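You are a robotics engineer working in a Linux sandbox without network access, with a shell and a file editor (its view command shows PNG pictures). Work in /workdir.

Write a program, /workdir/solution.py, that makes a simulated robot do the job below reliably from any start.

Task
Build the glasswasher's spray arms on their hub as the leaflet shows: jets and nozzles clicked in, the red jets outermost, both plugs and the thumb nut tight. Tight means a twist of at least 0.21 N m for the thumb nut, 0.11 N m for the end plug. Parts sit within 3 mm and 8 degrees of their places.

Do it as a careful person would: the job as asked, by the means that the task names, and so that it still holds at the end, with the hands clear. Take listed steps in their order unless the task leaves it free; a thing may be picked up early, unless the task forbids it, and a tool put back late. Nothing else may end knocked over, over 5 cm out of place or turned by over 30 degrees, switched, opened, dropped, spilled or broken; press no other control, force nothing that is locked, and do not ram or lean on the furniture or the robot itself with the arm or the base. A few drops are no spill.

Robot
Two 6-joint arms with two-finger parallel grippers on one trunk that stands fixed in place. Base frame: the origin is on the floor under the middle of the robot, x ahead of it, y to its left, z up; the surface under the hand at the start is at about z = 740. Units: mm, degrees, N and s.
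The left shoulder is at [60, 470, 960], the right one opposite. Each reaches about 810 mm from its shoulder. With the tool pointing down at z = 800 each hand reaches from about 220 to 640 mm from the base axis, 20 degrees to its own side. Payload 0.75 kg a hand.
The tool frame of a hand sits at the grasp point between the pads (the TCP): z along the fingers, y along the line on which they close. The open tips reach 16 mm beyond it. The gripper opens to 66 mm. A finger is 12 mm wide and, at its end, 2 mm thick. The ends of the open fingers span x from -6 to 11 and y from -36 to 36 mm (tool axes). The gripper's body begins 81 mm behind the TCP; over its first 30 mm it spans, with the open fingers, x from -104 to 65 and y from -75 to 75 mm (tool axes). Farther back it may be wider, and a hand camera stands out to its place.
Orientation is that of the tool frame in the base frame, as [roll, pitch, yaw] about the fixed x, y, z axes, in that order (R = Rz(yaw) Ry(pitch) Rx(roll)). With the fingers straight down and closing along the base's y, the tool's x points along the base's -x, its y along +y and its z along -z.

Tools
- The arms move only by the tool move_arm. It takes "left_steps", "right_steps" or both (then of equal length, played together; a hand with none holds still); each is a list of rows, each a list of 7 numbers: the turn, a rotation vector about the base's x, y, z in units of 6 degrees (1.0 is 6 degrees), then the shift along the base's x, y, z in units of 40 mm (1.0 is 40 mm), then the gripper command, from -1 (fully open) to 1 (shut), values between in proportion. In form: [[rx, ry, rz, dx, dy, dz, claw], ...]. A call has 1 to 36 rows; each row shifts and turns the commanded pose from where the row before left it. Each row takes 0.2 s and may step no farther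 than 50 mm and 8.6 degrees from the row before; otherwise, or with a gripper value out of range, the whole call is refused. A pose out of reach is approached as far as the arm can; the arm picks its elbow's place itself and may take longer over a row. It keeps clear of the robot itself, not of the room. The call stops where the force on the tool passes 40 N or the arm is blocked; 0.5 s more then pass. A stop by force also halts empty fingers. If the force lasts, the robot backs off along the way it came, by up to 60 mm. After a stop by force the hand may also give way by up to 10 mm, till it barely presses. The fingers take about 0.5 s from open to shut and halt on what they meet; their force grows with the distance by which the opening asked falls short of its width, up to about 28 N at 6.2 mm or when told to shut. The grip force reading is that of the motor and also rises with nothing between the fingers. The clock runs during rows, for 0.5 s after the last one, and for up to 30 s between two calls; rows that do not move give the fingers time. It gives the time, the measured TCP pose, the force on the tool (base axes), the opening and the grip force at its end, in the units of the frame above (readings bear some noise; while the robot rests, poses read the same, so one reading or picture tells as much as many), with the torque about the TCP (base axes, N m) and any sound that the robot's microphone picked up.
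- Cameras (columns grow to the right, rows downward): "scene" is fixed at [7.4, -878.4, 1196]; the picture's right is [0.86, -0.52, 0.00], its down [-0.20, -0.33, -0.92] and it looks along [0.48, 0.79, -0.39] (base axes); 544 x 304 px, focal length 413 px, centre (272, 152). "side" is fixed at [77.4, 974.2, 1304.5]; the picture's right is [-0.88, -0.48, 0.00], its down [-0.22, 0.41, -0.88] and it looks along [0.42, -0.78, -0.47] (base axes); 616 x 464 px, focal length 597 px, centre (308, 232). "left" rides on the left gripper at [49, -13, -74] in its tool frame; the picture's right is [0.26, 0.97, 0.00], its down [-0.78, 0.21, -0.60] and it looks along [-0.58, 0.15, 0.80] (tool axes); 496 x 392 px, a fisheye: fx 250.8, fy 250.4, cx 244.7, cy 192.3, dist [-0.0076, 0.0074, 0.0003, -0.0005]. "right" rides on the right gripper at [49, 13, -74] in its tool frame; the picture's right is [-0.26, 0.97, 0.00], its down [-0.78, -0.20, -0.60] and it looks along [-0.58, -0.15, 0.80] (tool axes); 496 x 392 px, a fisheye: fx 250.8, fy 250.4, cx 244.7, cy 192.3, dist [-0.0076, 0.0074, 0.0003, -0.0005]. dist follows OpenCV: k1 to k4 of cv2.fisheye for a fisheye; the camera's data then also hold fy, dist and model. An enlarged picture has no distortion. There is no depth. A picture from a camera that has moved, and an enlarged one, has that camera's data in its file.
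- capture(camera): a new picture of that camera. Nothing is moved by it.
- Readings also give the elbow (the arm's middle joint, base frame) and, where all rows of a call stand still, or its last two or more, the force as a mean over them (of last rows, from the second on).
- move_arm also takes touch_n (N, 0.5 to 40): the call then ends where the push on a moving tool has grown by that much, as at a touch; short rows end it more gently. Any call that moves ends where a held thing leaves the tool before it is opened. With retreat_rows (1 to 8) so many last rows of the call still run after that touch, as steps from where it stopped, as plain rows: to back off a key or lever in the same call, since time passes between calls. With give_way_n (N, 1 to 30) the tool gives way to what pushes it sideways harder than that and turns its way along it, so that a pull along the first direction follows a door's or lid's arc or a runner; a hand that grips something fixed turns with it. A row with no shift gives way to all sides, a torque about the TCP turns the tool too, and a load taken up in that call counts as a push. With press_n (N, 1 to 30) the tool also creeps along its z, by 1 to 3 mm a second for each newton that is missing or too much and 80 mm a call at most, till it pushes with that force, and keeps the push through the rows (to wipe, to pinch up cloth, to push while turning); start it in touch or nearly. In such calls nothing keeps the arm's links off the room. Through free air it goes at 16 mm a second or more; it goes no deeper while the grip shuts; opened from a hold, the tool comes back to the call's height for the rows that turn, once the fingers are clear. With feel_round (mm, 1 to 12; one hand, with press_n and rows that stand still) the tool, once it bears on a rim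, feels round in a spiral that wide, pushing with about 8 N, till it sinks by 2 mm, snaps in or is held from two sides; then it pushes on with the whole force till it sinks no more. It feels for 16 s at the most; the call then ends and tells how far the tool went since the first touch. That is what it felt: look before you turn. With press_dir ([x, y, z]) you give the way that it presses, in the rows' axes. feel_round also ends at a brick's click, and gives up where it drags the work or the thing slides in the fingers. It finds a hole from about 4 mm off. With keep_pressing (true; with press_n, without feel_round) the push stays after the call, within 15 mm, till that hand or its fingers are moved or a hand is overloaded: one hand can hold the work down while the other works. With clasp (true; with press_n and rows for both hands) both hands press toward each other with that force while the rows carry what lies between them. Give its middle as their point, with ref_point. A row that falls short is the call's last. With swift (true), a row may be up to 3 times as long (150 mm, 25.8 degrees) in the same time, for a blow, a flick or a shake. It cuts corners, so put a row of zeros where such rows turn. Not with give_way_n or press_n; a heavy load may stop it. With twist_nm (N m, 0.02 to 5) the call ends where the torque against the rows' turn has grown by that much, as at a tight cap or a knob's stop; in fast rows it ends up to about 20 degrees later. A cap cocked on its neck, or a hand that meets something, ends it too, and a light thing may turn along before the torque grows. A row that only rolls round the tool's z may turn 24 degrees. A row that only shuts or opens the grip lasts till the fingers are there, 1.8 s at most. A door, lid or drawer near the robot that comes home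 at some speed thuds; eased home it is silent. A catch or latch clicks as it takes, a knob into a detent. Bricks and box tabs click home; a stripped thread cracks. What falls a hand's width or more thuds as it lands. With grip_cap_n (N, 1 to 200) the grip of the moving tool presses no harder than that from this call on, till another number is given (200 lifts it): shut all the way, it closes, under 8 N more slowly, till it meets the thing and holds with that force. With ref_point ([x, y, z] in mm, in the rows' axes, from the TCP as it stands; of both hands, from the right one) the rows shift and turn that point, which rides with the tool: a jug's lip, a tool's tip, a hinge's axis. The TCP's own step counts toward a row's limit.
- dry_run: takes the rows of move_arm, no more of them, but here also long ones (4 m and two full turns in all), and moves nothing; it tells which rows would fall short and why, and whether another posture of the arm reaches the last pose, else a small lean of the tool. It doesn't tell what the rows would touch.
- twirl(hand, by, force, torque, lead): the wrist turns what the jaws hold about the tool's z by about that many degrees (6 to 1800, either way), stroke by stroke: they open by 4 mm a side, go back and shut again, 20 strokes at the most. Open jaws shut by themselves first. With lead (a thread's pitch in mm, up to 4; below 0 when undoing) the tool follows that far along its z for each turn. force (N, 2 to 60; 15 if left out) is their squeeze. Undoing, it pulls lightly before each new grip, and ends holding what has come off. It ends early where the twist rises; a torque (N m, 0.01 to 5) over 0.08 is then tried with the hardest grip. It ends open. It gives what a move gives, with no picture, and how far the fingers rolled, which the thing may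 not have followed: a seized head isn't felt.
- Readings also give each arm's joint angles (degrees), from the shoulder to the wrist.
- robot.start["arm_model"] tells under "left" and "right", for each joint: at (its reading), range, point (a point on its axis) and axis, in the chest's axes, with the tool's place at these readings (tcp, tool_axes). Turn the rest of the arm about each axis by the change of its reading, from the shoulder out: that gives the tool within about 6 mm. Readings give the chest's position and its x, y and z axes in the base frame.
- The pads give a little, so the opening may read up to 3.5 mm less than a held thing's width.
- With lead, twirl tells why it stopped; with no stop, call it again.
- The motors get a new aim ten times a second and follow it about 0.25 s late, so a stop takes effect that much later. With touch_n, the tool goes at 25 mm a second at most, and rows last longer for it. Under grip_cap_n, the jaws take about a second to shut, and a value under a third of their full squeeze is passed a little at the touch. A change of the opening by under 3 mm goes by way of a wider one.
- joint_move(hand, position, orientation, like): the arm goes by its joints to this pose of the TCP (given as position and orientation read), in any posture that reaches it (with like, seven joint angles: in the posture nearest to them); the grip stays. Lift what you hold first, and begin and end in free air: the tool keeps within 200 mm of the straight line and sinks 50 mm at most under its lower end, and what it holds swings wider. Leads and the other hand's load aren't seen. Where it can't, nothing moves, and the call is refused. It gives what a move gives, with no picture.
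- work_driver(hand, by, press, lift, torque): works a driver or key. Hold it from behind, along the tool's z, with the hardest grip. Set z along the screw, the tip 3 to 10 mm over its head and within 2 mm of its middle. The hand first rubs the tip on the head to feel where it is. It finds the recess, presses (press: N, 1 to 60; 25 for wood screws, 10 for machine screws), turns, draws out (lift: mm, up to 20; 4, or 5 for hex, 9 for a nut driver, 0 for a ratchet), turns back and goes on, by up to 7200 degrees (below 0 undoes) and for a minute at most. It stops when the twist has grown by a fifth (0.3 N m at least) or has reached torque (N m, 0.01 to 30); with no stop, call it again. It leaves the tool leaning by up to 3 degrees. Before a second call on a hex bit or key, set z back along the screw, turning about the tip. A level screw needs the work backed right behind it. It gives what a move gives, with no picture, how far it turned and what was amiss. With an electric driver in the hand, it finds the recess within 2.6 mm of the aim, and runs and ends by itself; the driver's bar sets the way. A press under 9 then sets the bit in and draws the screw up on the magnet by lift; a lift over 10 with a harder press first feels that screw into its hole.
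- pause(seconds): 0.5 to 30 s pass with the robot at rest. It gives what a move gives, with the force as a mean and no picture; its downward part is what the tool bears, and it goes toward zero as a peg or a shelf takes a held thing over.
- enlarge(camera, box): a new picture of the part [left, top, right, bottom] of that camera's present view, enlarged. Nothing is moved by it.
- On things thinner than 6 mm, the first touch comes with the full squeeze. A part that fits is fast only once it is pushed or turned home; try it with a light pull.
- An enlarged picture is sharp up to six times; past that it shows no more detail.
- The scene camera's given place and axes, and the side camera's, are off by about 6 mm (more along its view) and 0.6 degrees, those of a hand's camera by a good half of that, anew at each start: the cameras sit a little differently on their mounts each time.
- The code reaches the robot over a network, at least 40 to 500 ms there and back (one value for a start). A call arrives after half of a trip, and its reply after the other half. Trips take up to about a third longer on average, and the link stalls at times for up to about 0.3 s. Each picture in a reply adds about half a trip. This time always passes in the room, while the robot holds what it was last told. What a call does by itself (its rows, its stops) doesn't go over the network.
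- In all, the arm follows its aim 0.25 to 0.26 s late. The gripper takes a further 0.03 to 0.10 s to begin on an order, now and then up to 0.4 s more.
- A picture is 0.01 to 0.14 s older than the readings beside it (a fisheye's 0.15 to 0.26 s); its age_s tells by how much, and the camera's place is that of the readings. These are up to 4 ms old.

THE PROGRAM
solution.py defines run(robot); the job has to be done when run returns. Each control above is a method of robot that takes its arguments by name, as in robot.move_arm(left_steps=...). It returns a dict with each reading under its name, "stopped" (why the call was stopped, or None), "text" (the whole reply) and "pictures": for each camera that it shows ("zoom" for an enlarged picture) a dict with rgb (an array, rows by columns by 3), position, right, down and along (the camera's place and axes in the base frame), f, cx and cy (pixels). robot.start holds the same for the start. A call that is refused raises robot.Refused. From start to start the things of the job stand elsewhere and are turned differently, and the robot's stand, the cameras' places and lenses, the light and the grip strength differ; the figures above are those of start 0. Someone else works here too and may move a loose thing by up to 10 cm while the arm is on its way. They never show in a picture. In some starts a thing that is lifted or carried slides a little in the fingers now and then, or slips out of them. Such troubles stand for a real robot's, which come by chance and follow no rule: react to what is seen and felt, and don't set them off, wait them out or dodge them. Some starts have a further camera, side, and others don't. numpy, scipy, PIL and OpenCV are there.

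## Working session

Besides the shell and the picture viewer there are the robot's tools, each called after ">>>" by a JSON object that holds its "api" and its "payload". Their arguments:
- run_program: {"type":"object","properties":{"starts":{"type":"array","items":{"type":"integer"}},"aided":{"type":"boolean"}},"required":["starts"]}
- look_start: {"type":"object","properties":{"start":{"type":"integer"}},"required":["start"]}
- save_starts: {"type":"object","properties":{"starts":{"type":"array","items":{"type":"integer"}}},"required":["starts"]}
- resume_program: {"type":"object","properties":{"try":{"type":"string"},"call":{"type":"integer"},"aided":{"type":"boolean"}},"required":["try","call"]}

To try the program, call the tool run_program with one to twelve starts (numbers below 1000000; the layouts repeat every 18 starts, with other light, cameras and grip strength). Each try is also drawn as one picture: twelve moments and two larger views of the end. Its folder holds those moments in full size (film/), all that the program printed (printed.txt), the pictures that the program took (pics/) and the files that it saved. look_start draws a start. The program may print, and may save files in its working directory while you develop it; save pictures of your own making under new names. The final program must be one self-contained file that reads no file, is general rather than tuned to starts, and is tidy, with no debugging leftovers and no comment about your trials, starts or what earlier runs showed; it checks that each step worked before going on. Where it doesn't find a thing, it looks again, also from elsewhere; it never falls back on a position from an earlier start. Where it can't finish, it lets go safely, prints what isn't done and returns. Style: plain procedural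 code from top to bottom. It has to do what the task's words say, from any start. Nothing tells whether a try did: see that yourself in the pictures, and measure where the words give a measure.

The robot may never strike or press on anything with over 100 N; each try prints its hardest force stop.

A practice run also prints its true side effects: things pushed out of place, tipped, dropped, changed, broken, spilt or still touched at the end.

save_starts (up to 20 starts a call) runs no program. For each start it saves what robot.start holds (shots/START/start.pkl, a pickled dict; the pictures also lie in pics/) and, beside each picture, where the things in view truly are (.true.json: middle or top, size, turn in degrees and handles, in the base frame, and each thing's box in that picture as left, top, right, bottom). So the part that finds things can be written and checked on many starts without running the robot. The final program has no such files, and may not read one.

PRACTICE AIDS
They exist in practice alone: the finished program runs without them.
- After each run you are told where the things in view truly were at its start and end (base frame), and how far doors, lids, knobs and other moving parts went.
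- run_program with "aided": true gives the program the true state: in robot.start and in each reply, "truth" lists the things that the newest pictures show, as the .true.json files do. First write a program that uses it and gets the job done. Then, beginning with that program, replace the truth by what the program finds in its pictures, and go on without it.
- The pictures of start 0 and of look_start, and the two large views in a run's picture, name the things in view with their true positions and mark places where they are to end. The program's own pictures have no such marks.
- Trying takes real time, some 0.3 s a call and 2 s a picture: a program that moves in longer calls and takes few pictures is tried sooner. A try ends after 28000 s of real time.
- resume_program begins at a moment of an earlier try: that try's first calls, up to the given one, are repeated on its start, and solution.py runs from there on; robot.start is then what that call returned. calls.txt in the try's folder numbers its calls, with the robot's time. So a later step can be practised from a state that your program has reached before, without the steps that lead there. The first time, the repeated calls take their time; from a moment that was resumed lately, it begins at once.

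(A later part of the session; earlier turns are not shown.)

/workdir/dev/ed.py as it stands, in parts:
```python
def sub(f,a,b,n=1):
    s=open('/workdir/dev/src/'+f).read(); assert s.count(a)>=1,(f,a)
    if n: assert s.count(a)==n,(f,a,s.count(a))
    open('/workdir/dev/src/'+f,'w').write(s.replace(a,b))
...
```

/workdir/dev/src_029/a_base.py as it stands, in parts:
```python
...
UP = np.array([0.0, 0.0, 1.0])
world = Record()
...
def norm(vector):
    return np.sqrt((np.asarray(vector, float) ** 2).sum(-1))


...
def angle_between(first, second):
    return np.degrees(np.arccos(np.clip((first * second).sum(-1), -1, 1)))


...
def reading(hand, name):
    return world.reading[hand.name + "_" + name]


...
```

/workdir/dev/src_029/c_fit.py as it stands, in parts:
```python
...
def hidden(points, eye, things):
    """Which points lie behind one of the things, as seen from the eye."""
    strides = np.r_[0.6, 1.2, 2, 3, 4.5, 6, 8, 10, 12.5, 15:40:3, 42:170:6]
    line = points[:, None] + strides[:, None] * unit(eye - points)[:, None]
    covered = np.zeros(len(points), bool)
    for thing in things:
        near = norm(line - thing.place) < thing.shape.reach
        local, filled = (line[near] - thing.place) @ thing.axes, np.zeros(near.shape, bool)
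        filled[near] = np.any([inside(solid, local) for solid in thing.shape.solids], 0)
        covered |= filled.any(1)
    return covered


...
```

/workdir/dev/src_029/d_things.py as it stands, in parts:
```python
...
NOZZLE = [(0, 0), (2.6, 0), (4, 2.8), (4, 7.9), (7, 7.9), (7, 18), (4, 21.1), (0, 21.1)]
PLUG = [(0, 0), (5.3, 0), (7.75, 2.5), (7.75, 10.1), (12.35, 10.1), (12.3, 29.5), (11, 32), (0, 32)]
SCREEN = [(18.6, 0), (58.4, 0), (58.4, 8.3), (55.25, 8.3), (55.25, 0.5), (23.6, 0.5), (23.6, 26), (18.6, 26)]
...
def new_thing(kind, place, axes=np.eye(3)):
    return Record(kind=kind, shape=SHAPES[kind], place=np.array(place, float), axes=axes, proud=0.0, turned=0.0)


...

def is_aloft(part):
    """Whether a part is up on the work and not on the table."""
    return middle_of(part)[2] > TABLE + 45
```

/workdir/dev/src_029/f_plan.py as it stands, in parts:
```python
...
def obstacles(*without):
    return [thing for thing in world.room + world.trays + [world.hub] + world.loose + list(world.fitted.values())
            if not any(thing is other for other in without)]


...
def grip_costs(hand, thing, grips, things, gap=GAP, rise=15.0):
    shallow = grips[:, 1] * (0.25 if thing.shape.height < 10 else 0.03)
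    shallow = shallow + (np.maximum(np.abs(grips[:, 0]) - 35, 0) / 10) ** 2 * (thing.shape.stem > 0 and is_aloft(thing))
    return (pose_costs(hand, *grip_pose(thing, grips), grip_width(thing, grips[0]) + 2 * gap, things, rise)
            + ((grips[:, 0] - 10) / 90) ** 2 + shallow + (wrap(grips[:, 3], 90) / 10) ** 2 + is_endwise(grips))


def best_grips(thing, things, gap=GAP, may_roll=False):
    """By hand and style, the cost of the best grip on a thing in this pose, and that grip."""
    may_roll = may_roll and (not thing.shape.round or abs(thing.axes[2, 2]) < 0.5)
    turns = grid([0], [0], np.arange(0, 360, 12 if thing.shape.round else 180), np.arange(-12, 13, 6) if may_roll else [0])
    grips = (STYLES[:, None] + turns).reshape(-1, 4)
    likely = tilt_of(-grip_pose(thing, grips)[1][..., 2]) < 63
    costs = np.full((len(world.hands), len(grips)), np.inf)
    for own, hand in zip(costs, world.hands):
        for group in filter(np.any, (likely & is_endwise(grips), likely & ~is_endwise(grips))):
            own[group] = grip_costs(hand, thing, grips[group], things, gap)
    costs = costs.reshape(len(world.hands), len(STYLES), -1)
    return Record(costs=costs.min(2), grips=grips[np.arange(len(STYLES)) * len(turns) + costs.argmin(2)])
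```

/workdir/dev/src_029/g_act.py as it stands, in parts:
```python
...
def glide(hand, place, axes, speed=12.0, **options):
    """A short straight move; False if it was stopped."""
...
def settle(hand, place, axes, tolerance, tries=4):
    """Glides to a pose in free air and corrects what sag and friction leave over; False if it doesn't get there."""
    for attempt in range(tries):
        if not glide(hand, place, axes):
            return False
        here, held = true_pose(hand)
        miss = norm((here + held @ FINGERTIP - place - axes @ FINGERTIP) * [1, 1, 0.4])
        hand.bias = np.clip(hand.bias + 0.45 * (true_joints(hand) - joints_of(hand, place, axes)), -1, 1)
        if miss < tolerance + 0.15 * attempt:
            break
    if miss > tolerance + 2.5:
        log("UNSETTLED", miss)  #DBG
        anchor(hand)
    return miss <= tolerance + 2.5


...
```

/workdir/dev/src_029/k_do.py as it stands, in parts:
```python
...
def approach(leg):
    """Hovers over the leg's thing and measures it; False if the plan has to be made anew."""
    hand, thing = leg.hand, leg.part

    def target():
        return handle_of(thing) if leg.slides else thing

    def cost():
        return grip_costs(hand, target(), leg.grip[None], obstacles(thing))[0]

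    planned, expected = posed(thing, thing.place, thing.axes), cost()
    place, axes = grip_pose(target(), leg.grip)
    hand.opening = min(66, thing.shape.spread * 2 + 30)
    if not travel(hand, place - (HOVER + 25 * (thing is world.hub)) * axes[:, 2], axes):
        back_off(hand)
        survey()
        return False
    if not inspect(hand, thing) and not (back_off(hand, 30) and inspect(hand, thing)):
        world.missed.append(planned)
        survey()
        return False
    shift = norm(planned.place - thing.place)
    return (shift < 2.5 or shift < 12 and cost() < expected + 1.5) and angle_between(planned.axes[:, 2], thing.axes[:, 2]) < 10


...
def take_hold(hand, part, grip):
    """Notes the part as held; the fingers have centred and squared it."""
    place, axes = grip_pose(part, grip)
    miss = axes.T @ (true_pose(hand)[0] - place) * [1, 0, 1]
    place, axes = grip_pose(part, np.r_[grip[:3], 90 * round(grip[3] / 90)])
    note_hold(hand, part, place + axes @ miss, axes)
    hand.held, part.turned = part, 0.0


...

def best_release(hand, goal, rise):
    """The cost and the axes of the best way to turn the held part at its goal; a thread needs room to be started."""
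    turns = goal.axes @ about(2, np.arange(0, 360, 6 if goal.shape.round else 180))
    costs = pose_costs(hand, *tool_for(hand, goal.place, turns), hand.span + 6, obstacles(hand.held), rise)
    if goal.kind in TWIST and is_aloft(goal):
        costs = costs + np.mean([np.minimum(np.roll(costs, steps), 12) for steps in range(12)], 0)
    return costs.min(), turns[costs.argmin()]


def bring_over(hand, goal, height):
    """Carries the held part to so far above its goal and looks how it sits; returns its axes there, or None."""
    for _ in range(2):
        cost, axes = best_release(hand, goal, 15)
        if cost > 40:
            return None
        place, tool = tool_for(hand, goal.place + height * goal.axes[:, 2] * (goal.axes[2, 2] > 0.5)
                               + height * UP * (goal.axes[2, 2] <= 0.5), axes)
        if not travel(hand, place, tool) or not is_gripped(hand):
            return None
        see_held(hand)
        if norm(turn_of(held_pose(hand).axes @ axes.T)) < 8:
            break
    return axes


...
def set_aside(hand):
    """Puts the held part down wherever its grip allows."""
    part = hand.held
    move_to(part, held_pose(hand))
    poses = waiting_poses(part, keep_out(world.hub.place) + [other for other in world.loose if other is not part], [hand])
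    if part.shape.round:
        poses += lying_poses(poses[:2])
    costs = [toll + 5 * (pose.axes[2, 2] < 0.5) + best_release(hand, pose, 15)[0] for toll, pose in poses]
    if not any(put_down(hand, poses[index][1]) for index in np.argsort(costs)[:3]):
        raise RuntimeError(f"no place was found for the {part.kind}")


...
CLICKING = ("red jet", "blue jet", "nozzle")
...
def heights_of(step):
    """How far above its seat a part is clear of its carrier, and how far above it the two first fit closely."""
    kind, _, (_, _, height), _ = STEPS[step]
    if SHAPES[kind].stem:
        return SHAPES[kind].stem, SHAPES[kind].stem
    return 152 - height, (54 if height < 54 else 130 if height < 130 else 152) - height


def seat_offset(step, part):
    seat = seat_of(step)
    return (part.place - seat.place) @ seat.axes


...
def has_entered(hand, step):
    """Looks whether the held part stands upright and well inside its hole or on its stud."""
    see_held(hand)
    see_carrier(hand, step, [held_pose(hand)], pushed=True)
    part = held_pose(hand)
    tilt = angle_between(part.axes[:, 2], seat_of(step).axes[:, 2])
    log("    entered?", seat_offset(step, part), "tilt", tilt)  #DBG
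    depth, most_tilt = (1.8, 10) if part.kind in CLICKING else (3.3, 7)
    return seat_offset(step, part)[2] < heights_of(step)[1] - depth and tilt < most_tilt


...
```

```bash
cd /workdir; sed -n 290,560p dev/src/k_do.py; cat dev/src/dbg.py; cat dev/final.py; cat dev/mk.sh dev/mkfinal.sh; cat dev/y1.py 2>/dev/null
```

```text
def note_fit(hand, step, part):
    """Lists the part as fitted if it sits on its carrier, else as loose; True if it sits there.

    A part that was just heard to click does; one that went round and round without getting tight doesn't.
    """
    world.loose = [other for other in world.loose if other is not part] + [part]
    world.fitted.pop(step, None)
    if part.turned < MOST_TURN and is_seated(hand, step, part) or part.kind in CLICKING and has_clicked():
        list_as_fitted(step, part)
    return step in world.fitted


def has_slid(hand, hold):
    """Whether the part has moved far in the fingers since it sat in them like this."""
    middles = [place + hand.held.shape.middle * axes[:, 2] for place, axes in (hold, hand.hold)]
    return norm(middles[0] - middles[1]) > 6 or angle_between(hold[1][:, 2], hand.hold[1][:, 2]) > 14


def fit_on(hand, step):
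    """Puts the held part on its carrier; if it won't go on, it is set aside for a new try.

    The camera judges distance worst, so further tries aim nearer to it and farther from it.
    """
    part, (clear, entry) = hand.held, heights_of(step)
    put_in = start_thread if part.kind in TWIST else click_in if part.kind in CLICKING else slip_over
    axes, hold = bring_over(hand, seat_of(step), clear + 14), hand.hold
    for nearer in (0, 2, -2, 4, -4) if axes is not None else ():
        if not see_carrier(hand, step, [held_pose(hand)]):
            set_aside(hand)
            return survey()
        seat = seat_of(step)
        yaw, sight = bearing(axes[:, 0] @ seat.axes), (camera_pose(hand, *true_pose(hand))[0] - seat.place) @ seat.axes
        aim = Record(yaw=yaw if part.shape.round else 180 * round(yaw / 180), shift=nearer * unit(sight * [1, 1, 0]))
        if not settle(hand, *over_seat(hand, step, aim, (entry + 4) * UP), 0.7, 7):
            break
        if put_in(hand, step, aim) and is_gripped(hand):
            let_go(hand)
            part.proud = THREAD.get(part.kind, 0.0)
            return note_fit(hand, step, part)
        log("RETRY", step)  #DBG
        if not is_gripped(hand) or not glide(hand, *over_seat(hand, step, aim, (clear + 14) * UP), rest=1):
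            break
        see_held(hand)
        if not is_gripped(hand) or has_slid(hand, hold):
            break
    hand.failures += [] if axes is None else [tool_for(hand, seat_of(step).place, axes)]
    if not is_lost(hand, step):
        set_aside(hand)


def lift(hand, part, step):
    """Raises the gripped part; False if it is lost, or if it proves to be screwed in and is left there."""
    (place, axes), screwed = true_pose(hand), step is not None and part.kind in TWIST and is_at_seat(part, step)
    on_spindle = norm((part.place - world.hub.place)[:2]) < 12 and not screwed
    rise = world.hub.place[2] + 166 - part.place[2] if on_spindle else 15
    glide(hand, place + rise * UP - (0 if on_spindle or is_aloft(part) else 12) * axes[:, 2], axes, 15)
    if is_lost(hand, step):
        return False
    if screwed and has_entered(hand, step):
        glide(hand, place, axes)
        let_go(hand)
        list_as_fitted(step, part)
    return hand.held is not None


def carry_out(leg, step=None):
    """Does one leg: a slide, a move to a waiting place, or, with a step, the fitting of its part."""
    hand, part = leg.hand, leg.part
    log("LEG", step, part.kind, part.place, hand.name, leg.grip, "slide" if leg.slides else "", "to", leg.goal.place, "cost", leg.cost)  #DBG
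    if not approach(leg):
        return
    if leg.slides:
        return slide(leg)
    if step is not None and is_at_seat(part, step) and note_fit(hand, step, part) or not grasp(hand, part, leg.grip):
        return
    take_hold(hand, part, leg.grip)
    if not lift(hand, part, step):
        return
    if step is not None:
        fit_on(hand, step)
    elif not put_down(hand, leg.goal):
        set_aside(hand)


def press_home(step):
    """Presses a jet or nozzle that was not heard to click with the shut fingertips; True once it is down."""
    part = world.fitted[step]
    choice = best_grips(handle_of(part), obstacles(part))
    best = np.unravel_index(choice.costs.argmin(), choice.costs.shape)
    hand, grip = world.hands[best[0]], choice.grips[best]
    place, axes = grip_pose(handle_of(part), grip)
    log("PRESS", step, hand.name, grip, choice.costs[best])  #DBG
    hand.opening = 50
    if not (travel(hand, place - HOVER * axes[:, 2], axes) and note_fit(hand, step, part)):
        return False
    pressed = reach_in(hand, handle_of(part), grip)
    place, axes = grip_pose(handle_of(part), grip)
    for push in (2, 6, 10, 15, 19):
        pressed = pressed and (has_clicked() or glide(hand, place - 4.5 * UP, axes, 4, force=-push * UP, rest=2))
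    pressed = pressed and reading(hand, "force")[2] > 7
    hand.failures.append((place, axes))
    relax(hand)
    back_off(hand)
    set_jaws(hand, 50)
    return note_fit(hand, step, part) and (has_clicked() or pressed and part.proud < 2.5)


# ---------------------------------------------------------------- screwing

def plan_strokes(part, things):
    """The hand, and the grips from first to last, of the best clockwise stroke about the part's axis."""
    best, azimuths = (np.inf, None, None), np.arange(360, -150, -10)
    for hand in world.hands:
        for lean in np.arange(0, 46, 5):
            options = grid([lean], [0], azimuths, [0])
            costs = grip_costs(hand, part, options, things, 5) + (lean / 30) ** 2
            for count in (16, 13, 10, 7, 5):
                worst = np.lib.stride_tricks.sliding_window_view(costs, count).max(1) + 24 / (count - 1)
                best = min(best, (worst.min(), hand, options[worst.argmin():][:count]), key=lambda option: option[0])
    log("  strokes", best[0], best[1] and best[1].name, best[1] and best[2][[0, -1]].ravel())  #DBG
    return best[1:]


def wrist_twist(hand):
    """The clockwise twist that the fingers exert about the upright, from the wrist's last joint."""
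    axis = true_pose(hand)[1][:, 2]
    return np.dot(reading(hand, "moment"), read_pose(hand)[1][:, 2]) / axis[2]


def swing(hand, part, grip, azimuth, speed, **options):
    """Turns the tool about the part's axis from its present azimuth to another one."""
    now = azimuth + wrap(bearing(true_pose(hand)[1][:, 1]) - 90 - azimuth)
    arc = grid(grip[:1], grip[1:2], np.linspace(now, azimuth, int(abs(now - azimuth) / 10) + 2)[1:], [0])
    return follow([(hand, joints_of(hand, *grip_pose(part, arc)))], speed, **options)


def proves_tight(hand, part, grip, needed):
    """Turns on in small steps till the wrist's twist is well over what is needed, or stays over it as the pads slip."""
    twists = []
    for step in range(1, 10):
        if not swing(hand, part, grip, grip[2] - 5 * step, 30) or not is_gripped(hand):
            return False
        twists.append(wrist_twist(hand))
        log("    twist", wrist_twist(hand), np.array(reading(hand, "force")))  #DBG
        if twists[-1] > 1.25 * needed + 0.12:
            return True
    return np.median(twists) > needed + 0.05


def turn_down(hand, part, stroke):
    """Turns a part that stands between the open fingers, stroke by stroke; True once it is tight."""
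    first, needed, resisted = stroke[0], TWIST[part.kind], False
    pressed = posed(part, part.place - 1.5 * UP, part.axes)
    while part.turned < MOST_TURN:
        part.turned += first[2] - stroke[-1, 2]
        set_jaws(hand, 0)
        if not is_gripped(hand):
            break
        tight = resisted and proves_tight(hand, pressed, first, needed)
        resisted = not resisted and not (swing(hand, pressed, first, stroke[-1, 2], 45, twist_nm=needed + 0.08)
                                         and wrist_twist(hand) < needed)
        log("  stroke", resisted, tight, wrist_twist(hand), wrap(bearing(true_pose(hand)[1][:, 1]) - 90 - first[2]), reading(hand, "opening"), true_pose(hand)[0] - part.place, np.array(reading(hand, "force")))  #DBG
        if not is_gripped(hand):
            break
        relax(hand)
        set_jaws(hand, part.shape.width + 12)
        if tight or not swing(hand, part, first, first[2], 45):
            return tight
    return False


def tighten(step):
    """Screws a plug or the nut down; True once it is tight and on its seat."""
    part = world.fitted[step]
    hand, stroke = plan_strokes(posed(part, part.place, np.eye(3)), obstacles(part))
    if hand is None:
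        return False
    place, axes = grip_pose(posed(part, part.place, np.eye(3)), stroke[0])
    hand.opening = part.shape.width + 24
    if not travel(hand, place - HOVER * axes[:, 2], axes) or not note_fit(hand, step, part):
        return False
    upright = posed(part, part.place - 0.3 * part.proud * UP, np.eye(3))
    tight = reach_in(hand, upright, stroke[0], 6) and turn_down(hand, upright, stroke)
    set_jaws(hand, part.shape.width + 12)
    back_off(hand)
    part.proud, part.turned = (0.0, 0.0) if tight else (part.proud / 2, upright.turned)
    hand.failures += [] if tight else [(place, axes)]
    return note_fit(hand, step, part) and tight


# ---------------------------------------------------------------- the job

def prepare_site():
    """Clears a place where the hands reach all of the work, and draws the hub there."""
    for slides_left in range(4, -1, -1):
        site = choose_site() if slides_left else world.hub.place
        for _ in range(30):
            areas = keep_out(site)
            leg = min([NO_WAY] + [plan_way(part, None, areas) for part in in_the_way(areas)], key=lambda option: option.cost)
            if leg.goal is None:
                break
            carry_out(leg)
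        if norm(site - world.hub.place) < 8:
            return
        leg = plan_hub_slide(site)
        if leg.goal is not None:
            carry_out(leg)


def bring(step):
    """Does the next leg that brings a part for the step toward its seat."""
    seat = seat_of(step)
    if not loose_for(step):
        world.loose.append(seat_of(step))
    areas = keep_out(world.hub.place) if seat.shape.round else []
    parts = [part for part in loose_for(step) if is_at_seat(part, step)] or loose_for(step)
    leg = min([NO_WAY] + [plan_way(part, seat, areas) for part in parts], key=lambda option: option.cost)
    if leg.goal is None:
        survey()
    else:
        carry_out(leg, step if leg.goal is seat else None)


def make_fast(step):
    """Screws down or presses home a part that sits on its carrier; True once it is fast."""
    if STEPS[step][0] in TWIST:
        return tighten(step)
    return STEPS[step][0] not in CLICKING or has_clicked() or press_home(step)


def work_on(step):
    """One try at a step; True once it is done."""
    for hand in world.hands:
        if hand.held and not is_lost(hand):
            set_aside(hand)
    if step not in world.fitted:
        bring(step)
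    return step in world.fitted and make_fast(step)


def build():
    """Works on the first open step till none is left; a part that is heard to pop out opens its step again."""
    tries = [0] * len(STEPS)
    while len(world.done) < len(STEPS):
        step, world.heard = min(set(range(len(STEPS))) - world.done), ""
        tries[step] += 1
        if tries[step] > 24:
            raise RuntimeError(f"the {STEPS[step][0]} could not be fitted")
        try:
            if work_on(step):
                world.fitted[step].proud = 0.0
                world.done.add(step)
        except world.robot.Refused:
            log("REFUSED", traceback.format_exc()[-600:])  #DBG
            for hand in world.hands:
                anchor(hand)
        if "pop" in world.heard:
            world.done -= {other for other in world.done if STEPS[other][0] in CLICKING}
        for hand in world.hands if step in world.done else ():
            hand.failures = []
        if step in world.done: checkpoint(step)  #DBG
import pickle, time, traceback, os
np.set_printoptions(precision=1, suppress=True, linewidth=200)
DBG = Record(views=[], file=None, truth={}, on=True, t0=time.time())
def log(*a):
    if not DBG.on: return
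    if DBG.file is None: DBG.file = open('log.txt', 'w')
    a = [round(float(x), 2) if isinstance(x, (float, np.floating)) else x for x in a]
    print('%6.1f' % world.reading.get('time', 0), *a, file=DBG.file, flush=True)
def plain(x):
    return x
def debug_view(view, reply):
    view.number = len(DBG.views)
    d = {k: v for k, v in vars(view).items() if k not in ('hand', 'rgb')}
    d.update(hand=view.hand.name, truth=reply.get('truth'), time=world.reading['time'], held=getattr(view.hand.held, 'kind', None))
    DBG.views.append(d); os.makedirs('views',exist_ok=True); cv2.imwrite(f'views/{view.number}.png',view.rgb)
def debug_save():
    hands = [{k: v for k, v in vars(h).items() if k in ('name', 'side', 'shoulder', 'offset', 'given_mount', 'mount', 'lens')} for h in world.hands]
    pickle.dump(dict(views=DBG.views, hands=hands, extra=getattr(DBG, 'extra', None)), open('log.pkl', 'wb'))
def guarded(fn, robot):
    try: fn(robot)
    except Exception:
        log(traceback.format_exc()); print(traceback.format_exc()[-400:])
    finally:
        log('cpu', time.process_time(), 'MB', __import__('resource').getrusage(0).ru_maxrss//1024, 'wall', time.time() - DBG.t0); debug_save()


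TRUE_NAME={'hub':'spray arm hub','blue jet':'wash jet','red jet':'drive jet','nozzle':'rinse nozzle'}
def gauge(things,T):
    "rigid 2D map from truth to my frame, and the residuals"
    A=[];B=[];N=[]
    for t in T:
        c=[p for p in things if TRUE_NAME.get(p.kind,p.kind)==t['name']]
        if not c: N.append(t['name']+' MISSING'); continue
        mid=lambda p:p.place+p.shape.height/2*p.axes[:,2]
        p=min(c,key=lambda p:norm(mid(p)-t['centre']))
        if norm(mid(p)-t['centre'])>30: N.append(t['name']+' WRONG'); continue
        A.append(t['centre']);B.append(mid(p))
    A=np.array(A,float);B=np.array(B); a=A.mean(0);b=B.mean(0); z=((B-b)[:,0]+1j*(B-b)[:,1])@((A-a)[:,0]-1j*(A-a)[:,1]); R=about(2,np.degrees(np.angle(z)))
    return R,b-R@a,B-b-(A-a)@R.T,N
def start_no(): return int(os.getcwd().split('_start')[-1].split('/')[0].split('_')[0])
def cached_survey(s):
    set_calibration(np.load(f'/workdir/runs/sv{s}/cal.npy'),[])
    L=pickle.load(open(f'/workdir/runs/sv{s}/things.pkl','rb')); T=[new_thing(*a) for a in L]
    world.trays,world.room,world.table,world.hub,world.loose=T[:3],T[3:6],T[6],T[7],T[8:]; world.leaflet=T[5]; world.fitted={}
    for h,g in zip(world.hands,np.load(f'/workdir/runs/sv{s}/grey.npy')): h.grey=g
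DBG.calls=0
def debug_fit(f,views,others):
    for v in views:
        if getattr(v,'number',None) is not None and v.number<len(DBG.views): DBG.views[v.number].setdefault('drawn',[]).append(np.vstack([visible_edges(t,v,f+list(others))[1] for t in f]).astype(np.float32))
def debug_call(name,args,reply):
    DBG.calls+=1
    if reply.get('time',0)>2900: raise TimeoutError('time cap')
    if reply.get('truth'): DBG.truth=reply['truth']
    odd={k:v for k,v in reply.items() if not k.startswith(('left','right','chest')) and 'times;' not in k and 'so far' not in k and k not in('stopped','text','time','pictures','truth')}
    if reply['stopped'] or odd: log('      ',name,reply['stopped'] or '',odd or '')
def checkpoint(tag):
    log('CHECKPOINT',tag,'call',DBG.calls)
    d={k:v for k,v in vars(world).items() if k not in('robot',)}; d['reading']={k:v for k,v in world.reading.items() if k!='pictures'}
    pickle.dump((d,DBG.calls),open(f'cp_{tag}.pkl','wb'))
def restore(robot):
    "dev/resume.txt names a checkpoint"
    if robot.start['time']<.01: return False
    d,DBG.calls=pickle.load(open('/workdir/runs/'+open('/workdir/dev/resume.txt').read().strip(),'rb')); vars(world).update(d); world.robot=robot
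    for t in world.loose+list(world.fitted.values())+[world.hub]: t.shape=SHAPES[t.kind]; t.proud=getattr(t,"proud",0.); t.turned=getattr(t,"turned",0.)
    world.done=d.get('done',set(range(world.next))); world.missed=d.get('missed',[])
    for h in world.hands: h.bias=getattr(h,'bias',np.zeros(6)); h.span=getattr(h,'span',0.); h.failures=getattr(h,'failures',[])
    return True
DBG.extra=[]
def debug_lag(hand,reply,options):
    if not options and not reply['stopped']: DBG.extra.append(dict(hand=hand.name,cmd=hand.command.copy(),q=joints_of(hand,*read_pose(hand)),F=reading(hand,'force'),M=reading(hand,'moment'),t=reply['time'],held=getattr(hand.held,'kind',None),bias=hand.bias.copy()))


def stand_down(hand):
    """Sets down what the hand still holds and takes the hand clear of the work."""
    try:
        if hand.held:
            set_aside(hand)
        park(hand)
    except (RuntimeError, world.robot.Refused) as trouble:
        print(f"The {hand.name} hand could not be cleared: {trouble}")


def run(robot):
    set_up(robot)
    try:
        for hand in world.hands:
            anchor(hand)
        survey()
        prepare_site()
        build()
    except (RuntimeError, robot.Refused) as trouble:
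        print(f"Stopped: {trouble}")
    for hand in world.hands if world.hub else ():
        stand_down(hand)
    left_over = [kind for step, (kind, *_) in enumerate(STEPS) if step not in world.done]
    print("Not done: " + ", ".join(left_over) if left_over else "The spray arms are built.")
#!/bin/bash
# mk.sh X : solution = sources + dbg + dev/X.py
cd /workdir; cat dev/src/[a-y]_*.py dev/src/dbg.py dev/$1.py > solution.py; python3 -m py_compile solution.py && wc -l solution.py
#!/bin/bash
# the clean, self-contained program
cd /workdir; cat dev/src/[a-y]_*.py dev/final.py | grep -v '#DBG' > solution.py; python3 -m py_compile solution.py && wc -l solution.py

def main(robot):
    if not restore(robot):
        set_up(robot); world.next=-1
        for hand in world.hands: anchor(hand)
        if CACHED: cached_survey(start_no()%18)
        else: survey()
        checkpoint('survey')
    if world.next<0: prepare_site(); world.next=0; checkpoint('site')
    build()
    for hand in world.hands: park(hand)
    print('ALL DONE'); log('ALL DONE')
CACHED=False
def run(robot): guarded(main,robot)
```

```bash
cd /workdir; cat dev/ed.py; cat dev/ld.py; cat /tmp/t1.py; cat dev/t_plan.py; nproc
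```

```text
def sub(f,a,b,n=1):
    s=open('/workdir/dev/src/'+f).read(); assert s.count(a)>=1,(f,a)
    if n: assert s.count(a)==n,(f,a,s.count(a))
    open('/workdir/dev/src/'+f,'w').write(s.replace(a,b))
def put(f,name,text):
    "replace the top-level def"
    import re
    s=open('/workdir/dev/src/'+f).read(); a=s.index('def '+name+'('); m=re.compile(r'\n\n\n(?=\S)|\n*\Z').search(s,a)
    open('/workdir/dev/src/'+f,'w').write(s[:a]+text.strip('\n')+s[m.start():])
# offline loader: exec sources, load a run
import sys,glob,os
sys.path.insert(0,'/workdir/dev'); from v import montage,write
for _f in sorted(glob.glob('/workdir/dev/src/[a-z]_*.py')): exec(compile(open(_f).read(),_f,'exec'))
exec(open('/workdir/dev/src/dbg.py').read())
def log(*a): print(*[round(float(x),2) if isinstance(x,(float,np.floating)) else x for x in a])
def load(run):
    D=pickle.load(open(f'/workdir/runs/{run}/log.pkl','rb'))
    world.hands=[Record(**h,opening=66.,held=None,bias=np.zeros(6),failures=[],span=0.) for h in D['hands']]; world.reading={}
    V=[]
    for d in D['views']:
        v=Record(**d); v.hand=[h for h in world.hands if h.name==d['hand']][0]; v.rgb=cv2.imdecode(np.frombuffer(v.png,np.uint8),1) if 'png' in d else cv2.imread(f'/workdir/runs/{run}/views/{v.number}.png'); V.append(v)
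    DBG.extra=D.get('extra')
    return V
def show(V,cols=4,name='o',scale=1):
    M=montage([getattr(v,'im',v.rgb) for v in V],cols,names=[v.number for v in V])
    write(f'/workdir/dev/{name}.png',cv2.resize(M,None,fx=scale,fy=scale,interpolation=cv2.INTER_AREA))
def draw(view,things,others=(),col=(255,0,255),scale=1):
    im=getattr(view,'im',view.rgb).copy()
    for t in things:
        p,u,n=visible_edges(t,view,[t]+list(others))
        for a in u: cv2.circle(im,tuple(np.round(a*16).astype(int)),14,col,-1,cv2.LINE_AA,4)
    view.im=im
def old(run,cal):
    "pictures of the early experiments as views"
    load(cal); set_calibration(np.load(f'/workdir/runs/{cal}/cal.npy'),[]); V=[]
    for i,e in enumerate(pickle.load(open(f'/workdir/runs/{run}/log.pkl','rb'))['log']):
        p=e['pic']; h=min(world.hands,key=lambda h:norm(p['position']-e['read'][h.name+'_position']))
        axes=camera_axes(p)@h.given_mount[1].T
        v=Record(hand=h,rgb=p['rgb'],lens=lens_of(p),opening=e['read'][h.name+'_opening'],joints=joints_of(h,p['position']-axes@h.given_mount[0],axes),number=i,name=e['name'],truth=e['truth'],pic=p,read=e['read'])
        locate_view(v); V.append(v)
    return V
def survey_of(s):
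    V=load(f'sv{s}'); set_calibration(np.load(f'/workdir/runs/sv{s}/cal.npy'),V); return V
def shape_fit(make,x0,views,sd,reaches=(14,10,7,5,4,3,2.5,2),others=lambda x:[]):
    "make(x)->list of things; GN on all parameters with nearest-sample correspondences"
    from scipy.spatial import cKDTree
    x=np.array(x0,float); sd=np.array(sd,float)
    for v in views: prepare(v)
    for reach in reaches:
        T=make(x); TT=[make(x+0.05*e) for e in np.eye(len(x))]; A=[];G=[];S=[]
        for v in views:
            for k,t in enumerate(T):
                p,u,n=visible_edges(t,v,T)
                if len(p)<5: continue
                g,s=nearest_edges(v,u,n,reach); J=[]
                for T2 in TT:
                    t2=T2[k]; e=np.vstack([outline_seen_from(so,(v.place-t2.place)@t2.axes) for so in t2.shape.solids]); P=t2.place+e[:,:3]@t2.axes.T
                    d,i=cKDTree(P).query(p); tang=e[i,3:]@t2.axes.T; q=P[i]+tang*((p-P[i])*tang).sum(1)[:,None]
                    J.append(((project(v,q)-u)*n).sum(1)/0.05*(d<.3))
                A.append(np.array(J).T);G.append(g);S.append(s)
        A=np.vstack(A);G=np.concatenate(G);S=np.concatenate(S); st=np.zeros(len(x))
        for _ in range(6):
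            w=S/(1+((G-A@st)/(0.4*reach))**2)**2; N=A.T@(w[:,None]*A)+np.diag(sd**-2.); st=np.linalg.solve(N,A.T@(w*G)-(x-x0)/sd**2)
        x=x+st
    return x,np.sqrt(np.diag(np.linalg.inv(N)))
def body(solids,place,axes=np.eye(3),reach=250,middle=10): return Record(shape=Record(solids=solids,reach=reach,middle=middle),place=np.array(place,float),axes=axes)
def truths(V):
    T=[]
    for v in V:
        for t in v.truth or []:
            if not any(t['name']==u['name'] and norm(np.subtract(t['centre'],u['centre']))<12 for u in T): T.append(t)
    return T
def state(run,tag):
    "views of a run with the world of a checkpoint"
    V=load(run); d,_=pickle.load(open(f'/workdir/runs/{run}/cp_{tag}.pkl','rb')); vars(world).update(d)
    for t in world.loose+list(world.fitted.values())+[world.hub]: t.shape=SHAPES[t.kind]; t.turned=getattr(t,'turned',0.)
    for h in world.hands: h.failures=getattr(h,'failures',[])
    for v in V: v.hand=[h for h in world.hands if h.name==v.hand.name][0]
    return V
exec(open('/workdir/dev/ld.py').read())
V=state('028_start22','3')
out=[]
for n,place in ((71,[350,-128,740]),(88,[350,-128,740]),(88,[352,-146,740]),(111,[390,259.3,815.1]),(112,[390,259.3,815.1]),(135,[684,-552,740]),(271,[246,140,740]),(72,[276,-404,740])):
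    p=new_thing('end plug',place); v=Record(**vars(V[n])); 
    world.loose=[t for t in world.loose if t.kind!='end plug']
    r=identify(p,v); print(n,r.place,tilt_of(r.axes[:,2]).round(),round(r.support,2),round(r.overlap,2)); draw(v,[r]); out.append(v)
show(out,4,scale=.62)
exec(open('dev/ld.py').read())
L=log
def nm(leg): return (f"{leg.hand.name[0]}{'S' if leg.slides else ''}{leg.grip[0]:.0f}{'+' if leg.grip[1] else ''}{'r' if leg.grip[3] else ''}" if hasattr(leg,'hand') else '')+f":{leg.cost:.0f}"
for s in map(int,sys.argv[1].split(',')):
    load(f'sv{s}'); cached_survey(s); t0=time.time(); log=lambda *a:0; site=choose_site(); o=f'{s} {world.hub.place[:2].round()} {bearing(world.hub.axes[:,0]):.0f} -> {site[:2].round()} c{site_costs(site[None])[0]:.1f} '; av=keep_out(site)
    for k in range(10):
        I=in_the_way(av)
        if not I: break
        leg=min((plan_way(part,None,av) for part in I),key=lambda l:l.cost); o+=f'{leg.part.kind[:4] if hasattr(leg,"part") else [p.kind for p in I]}/{nm(leg)} '
        if not np.isfinite(leg.cost): break
        move_to(leg.part,leg.goal)
    while norm(site-world.hub.place)>5:
        b=plan_hub_slide(site); o+=f'| {nm(b)} '
        if not np.isfinite(b.cost): break
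        world.hub.place=b.goal.place
    world.hub.place=site; av=keep_out(site); o+='\n    '
    for step in range(len(STEPS)):
      for k in range(6):
        seat=seat_of(step)
        leg,part=min(((plan_way(p,seat,av),p) for p in world.loose if p.kind==seat.kind),key=lambda a:a[0].cost)
        if leg.cost>4.5 or k or leg.goal is not seat: o+=('' if k else f' [{step}]')+nm(leg)
        if not np.isfinite(leg.cost) or leg.goal is seat: break
        move_to(leg.part,leg.goal); o+='>'
      world.loose=[t for t in world.loose if t is not part]; world.fitted[step]=seat
    print(o,'t%.0f'%(time.time()-t0),flush=True)
2
```

```bash
cd /workdir; cat > /tmp/e1.py <<'EOF'
exec(open('/workdir/dev/ed.py').read())
# 1
sub('d_things.py',"(12.35, 10.1), (12.3, 29.5), (11, 32), (0, 32)]","(12.55, 10.1), (12.5, 29.9), (11.15, 32.4), (0, 32.4)]")
# 4
sub('c_fit.py',"42:170:6]","42:270:6]")
# 5
sub('d_things.py','''def is_aloft(part):''','''def is_on_spindle(part):
    return norm((part.place - world.hub.place)[:2]) < 12


def headroom(part):
    """How far a part has to rise to come free: off the spindle, or else off the table or out of its hole."""
    return max(15, is_on_spindle(part) * (world.hub.place[2] + 166 - part.place[2]))


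def is_aloft(part):''')
sub('f_plan.py',"own[group] = grip_costs(hand, thing, grips[group], things, gap)","own[group] = grip_costs(hand, thing, grips[group], things, gap, headroom(thing))")
sub('k_do.py','''def best_release(hand, goal, rise):''','''def best_release(hand, goal):''')
sub('k_do.py',"hand.span + 6, obstacles(hand.held), rise)","hand.span + 6, obstacles(hand.held), headroom(goal))")
sub('k_do.py',"best_release(hand, goal, 15)","best_release(hand, goal)")
sub('k_do.py',"best_release(hand, pose, 15)","best_release(hand, pose)")
sub('k_do.py','''    on_spindle = norm((part.place - world.hub.place)[:2]) < 12 and not screwed
    rise = world.hub.place[2] + 166 - part.place[2] if on_spindle else 15
    glide(hand, place + rise * UP - (0 if on_spindle or is_aloft(part) else 12) * axes[:, 2], axes, 15)
''','''    rise, back = 15 if screwed else headroom(part), 0 if is_on_spindle(part) or is_aloft(part) else 12
    glide(hand, place + rise * UP - back * axes[:, 2], axes, 15)
''')
# 6
sub('d_things.py',"proud=0.0, turned=0.0)","proud=0.0, turned=0.0,\n                  looks=0)")
sub('k_do.py','''    shift = norm(planned.place - thing.place)
    return (shift < 2.5 or shift < 12 and cost() < expected + 1.5) and angle_between(planned.axes[:, 2], thing.axes[:, 2]) < 10
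''','''    shift, thing.looks = norm(planned.place - thing.place), thing.looks + 1
    return (angle_between(planned.axes[:, 2], thing.axes[:, 2]) < 10
            and (shift < min(2.5 * thing.looks, 8) or shift < 12 and cost() < expected + 1.5))
''')
sub('k_do.py',"hand.held, part.turned = part, 0.0","hand.held, part.turned, part.looks = part, 0.0, 0")
sub('dbg.py','''t.turned=getattr(t,"turned",0.)''','''t.turned=getattr(t,"turned",0.); t.looks=getattr(t,"looks",0)''')
# 7
sub('g_act.py','''        if miss < tolerance + 0.15 * attempt:
            break
''','''        if miss < tolerance + 0.15 * attempt or miss > tolerance + 2.5 and norm(reading(hand, "force")) > 18:
            break
''')
# 8
sub('k_do.py','''    depth, most_tilt = (1.8, 10) if part.kind in CLICKING else (3.3, 7)
    return seat_offset(step, part)[2] < heights_of(step)[1] - depth and tilt < most_tilt
''','''    offset = seat_offset(step, part)
    depth, most_tilt = (0.5 if norm(offset[:2]) < 1.3 else 1.8, 10) if part.kind in CLICKING else (3.3, 7)
    return offset[2] < heights_of(step)[1] - depth and tilt < most_tilt
''')
EOF
python3 /tmp/e1.py; sed -i "s/t.turned=getattr(t,'turned',0.)/t.turned=getattr(t,'turned',0.); t.looks=getattr(t,'looks',0)/" dev/ld.py; grep -n "entered\|RETRY\|at 3\|LEG" runs/029_start32/log.txt | sed -n 1,60p | cut -c1-200
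```

```text
43:  59.2 LEG None blue jet [396. -18. 740.] right [15.  0. 48.  0.]  to [310.  30. 740.] cost 0.24
50: 104.7 LEG None blue jet [394.5 -15.4 741.3] left [ 15.   0. 300.   0.]  to [310.  30. 740.] cost 0.28
61: 133.5 LEG None nozzle [ 322. -176.  740.] right [ 0.  0. 48.  0.]  to [300. -10. 740.] cost 0.31
73: 161.8 LEG None end plug [ 364. -228.  740.] right [ 0.  0. 36.  0.]  to [ 510. -320.  744.] cost 0.46
116: 232.5 LEG None end plug [ 426. -222.  740.] right [ 7.5  0.  36.   0. ]  to [ 510. -320.  744.] cost 0.37
128: 269.4 LEG None blue jet [ 564. -184.  740.] right [15.  0. 24.  0.]  to [ 570. -240.  740.] cost 0.51
140: 290.3 LEG None blue jet [ 372. -280.  744.] right [ 7.5  0.  84.   0. ]  to [ 560. -310.  744.] cost 0.95
153: 313.5 LEG None hub [536.6  19.9 740.3] right [45.  0. 12.  0.] slide to [ 390.  -170.   740.4] cost 4.2
168: 338.8 LEG None hub [485.5 -56.8 741.5] right [ 45.   0. 336.   0.] slide to [ 390.  -170.   741.5] cost 2.22
182: 370.4 LEG 0 scrap screen [ 549.4 -427.2  741.8] right [ 30.   0. 312.   0.]  to [ 394.7 -172.8  753.1] cost 1.49
194: 398.4     at 33 0  [ 0.6 -0.8 34.8]  [ 1.2 -1.3  1.7]
201: 405.0 LEG 1 bearing ring [606.7 441.8 740.4] left [ 45.   0. 300.   0.]  to [ 393.9 -172.1  795.1] cost 3.9
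223: 443.0 LEG None thrust washer [318.  94. 740.] left [  7.5   0.  300.    0. ]  to [350. -20. 740.] cost 0.37
236: 466.9 LEG None wash arm [518.2 182.  748.3] left [ 15.   0. 180.   0.]  to [460.  10. 740.] cost 6.65
250: 490.7 LEG 2 wash arm [460.4  11.9 738.1] right [  7.5   0.  180.   12. ]  to [ 397.  -174.8  804.4] cost 2.43
257: 510.2 LEG 2 wash arm [459.3  12.5 740.4] right [  0.   0.   0. -12.]  to [ 397.  -174.8  804.4] cost 2.62
263: 525.2 LEG 2 wash arm [458.1  13.3 739.9] right [  7.5   0.  180.   12. ]  to [ 397.  -174.8  804.4] cost 4.47
284: 557.5 LEG 3 end plug [ 509.  -320.7  743.3] right [ 7.5  0.  36.   0. ]  to [ 234.2 -199.   819. ] cost 0.22
295: 577.1     at 3 0  [-0.2  0.3  3.9]  [-1.1  0.6  3.9]
296: 578.0     at 3 1.5  [-0.8 -0.3  2.1]  [-2.3 -1.7  5.2]
297: 581.1     at 3 1.5 wiggle [-1.1 -1.7  2.3]  [ 1.7  3.9 -0.1]
300: 581.1     entered? [-0.8 -1.4  7.1] tilt 0.98
301: 585.7     at 3 3 wiggle [-1.   1.1  3.7]  [-1.3  1.5  6. ]
304: 585.7     entered? [-0.6 -1.2  6.4] tilt 0.86
328: 730.1 LEG 4 end plug [ 274. -366.  740.] right [  7.5   0.  120.    0. ]  to [ 553.7 -153.8  818.8] cost 0.82
341: 753.1     at 3 0  [0.5 0.2 4.3]  [-1.7 -0.4  3. ]
342: 754.0     at 3 1.5  [ 0.2 -0.9  2.9]  [-2.9 -1.3  2.8]
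343: 757.1     at 3 1.5 wiggle [ 0.8 -0.1  1.1]  [2.3 0.5 0.6]
346: 757.1     entered? [-0.2 -0.9  6.9] tilt 0.74
347: 761.5     at 3 3 wiggle [ 0.1 -0.3  4.5]  [-1.6 -1.4  5.7]
350: 761.5     entered? [-0.2 -1.   7.4] tilt 0.56
351: 761.5 RETRY 4
362: 774.5     at 3 0  [ 0.3 -2.4  8.1]  [ 6.2  0.4 -3. ]
363: 775.6     at 3 1.5  [ 0.3 -1.7  7. ]  [ 3.8 -1.5 -0.4]
364: 778.9     at 3 1.5 wiggle [ 0.1 -0.9  7.4]  [ 2.7  0.1 -3.3]
367: 778.9     entered? [-0.3 -1.4  8.3] tilt 1.34
368: 783.7     at 3 3 wiggle [-0.2  1.3  6.8]  [ 2.  -0.6 -1. ]
371: 783.7     entered? [-0.3 -1.3  8.5] tilt 1.51
372: 783.7 RETRY 4
383: 796.5     at 3 0  [3.3 0.8 4.6]  [ 1.4 -0.8 -5.5]
384: 797.4     at 3 1.5  [3.5 1.1 4.3]  [ 7.9  3.4 -4.9]
385: 800.3     at 3 1.5 wiggle [3.5 2.1 3.8]  [ 1.3 -1.8 -6.1]
388: 800.3     entered? [-0.2 -1.3  8. ] tilt 0.94
389: 805.3     at 3 3 wiggle [0.2 3.6 4. ]  [ 0.2 -0.9 -0.8]
392: 805.3     entered? [-0.4 -1.3  8.2] tilt 1.09
393: 805.3 RETRY 4
402: 815.3     at 3 0  [-0.1 -2.6  8.4]  [10.   1.7 -4.2]
403: 816.4     at 3 1.5  [ 0.8 -3.6  6.4]  [10.2  2.4 -3.7]
404: 819.9     at 3 1.5 wiggle [ 0.1 -5.6  7.1]  [ 4.  -0.7 -7. ]
407: 819.9     entered? [-0.6 -1.4  8.6] tilt 1.44
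408: 825.1     at 3 3 wiggle [-0.3 -4.1  6.7]  [10.5  3.3 -1.5]
411: 825.1     entered? [-0.3 -1.4  8.5] tilt 1.81
412: 825.1 RETRY 4
421: 835.2     at 3 0  [3.9 5.  9.5]  [ 2.4 -1.1  2.4]
422: 836.3     at 3 1.5  [4. 5. 8.]  [-0.5 -2.   2.1]
423: 839.8     at 3 1.5 wiggle [4.5 5.3 4.9]  [ 1.6 -0.1 -0.7]
426: 839.8     entered? [-0.1 -0.9  7.1] tilt 0.34
427: 845.0     at 3 3 wiggle [ 0.5 -0.3  1.9]  [-7.4 -7.8  0.3]
430: 845.0     entered? [-0.3 -0.9  7. ] tilt 0.46
431: 845.0 RETRY 4
```

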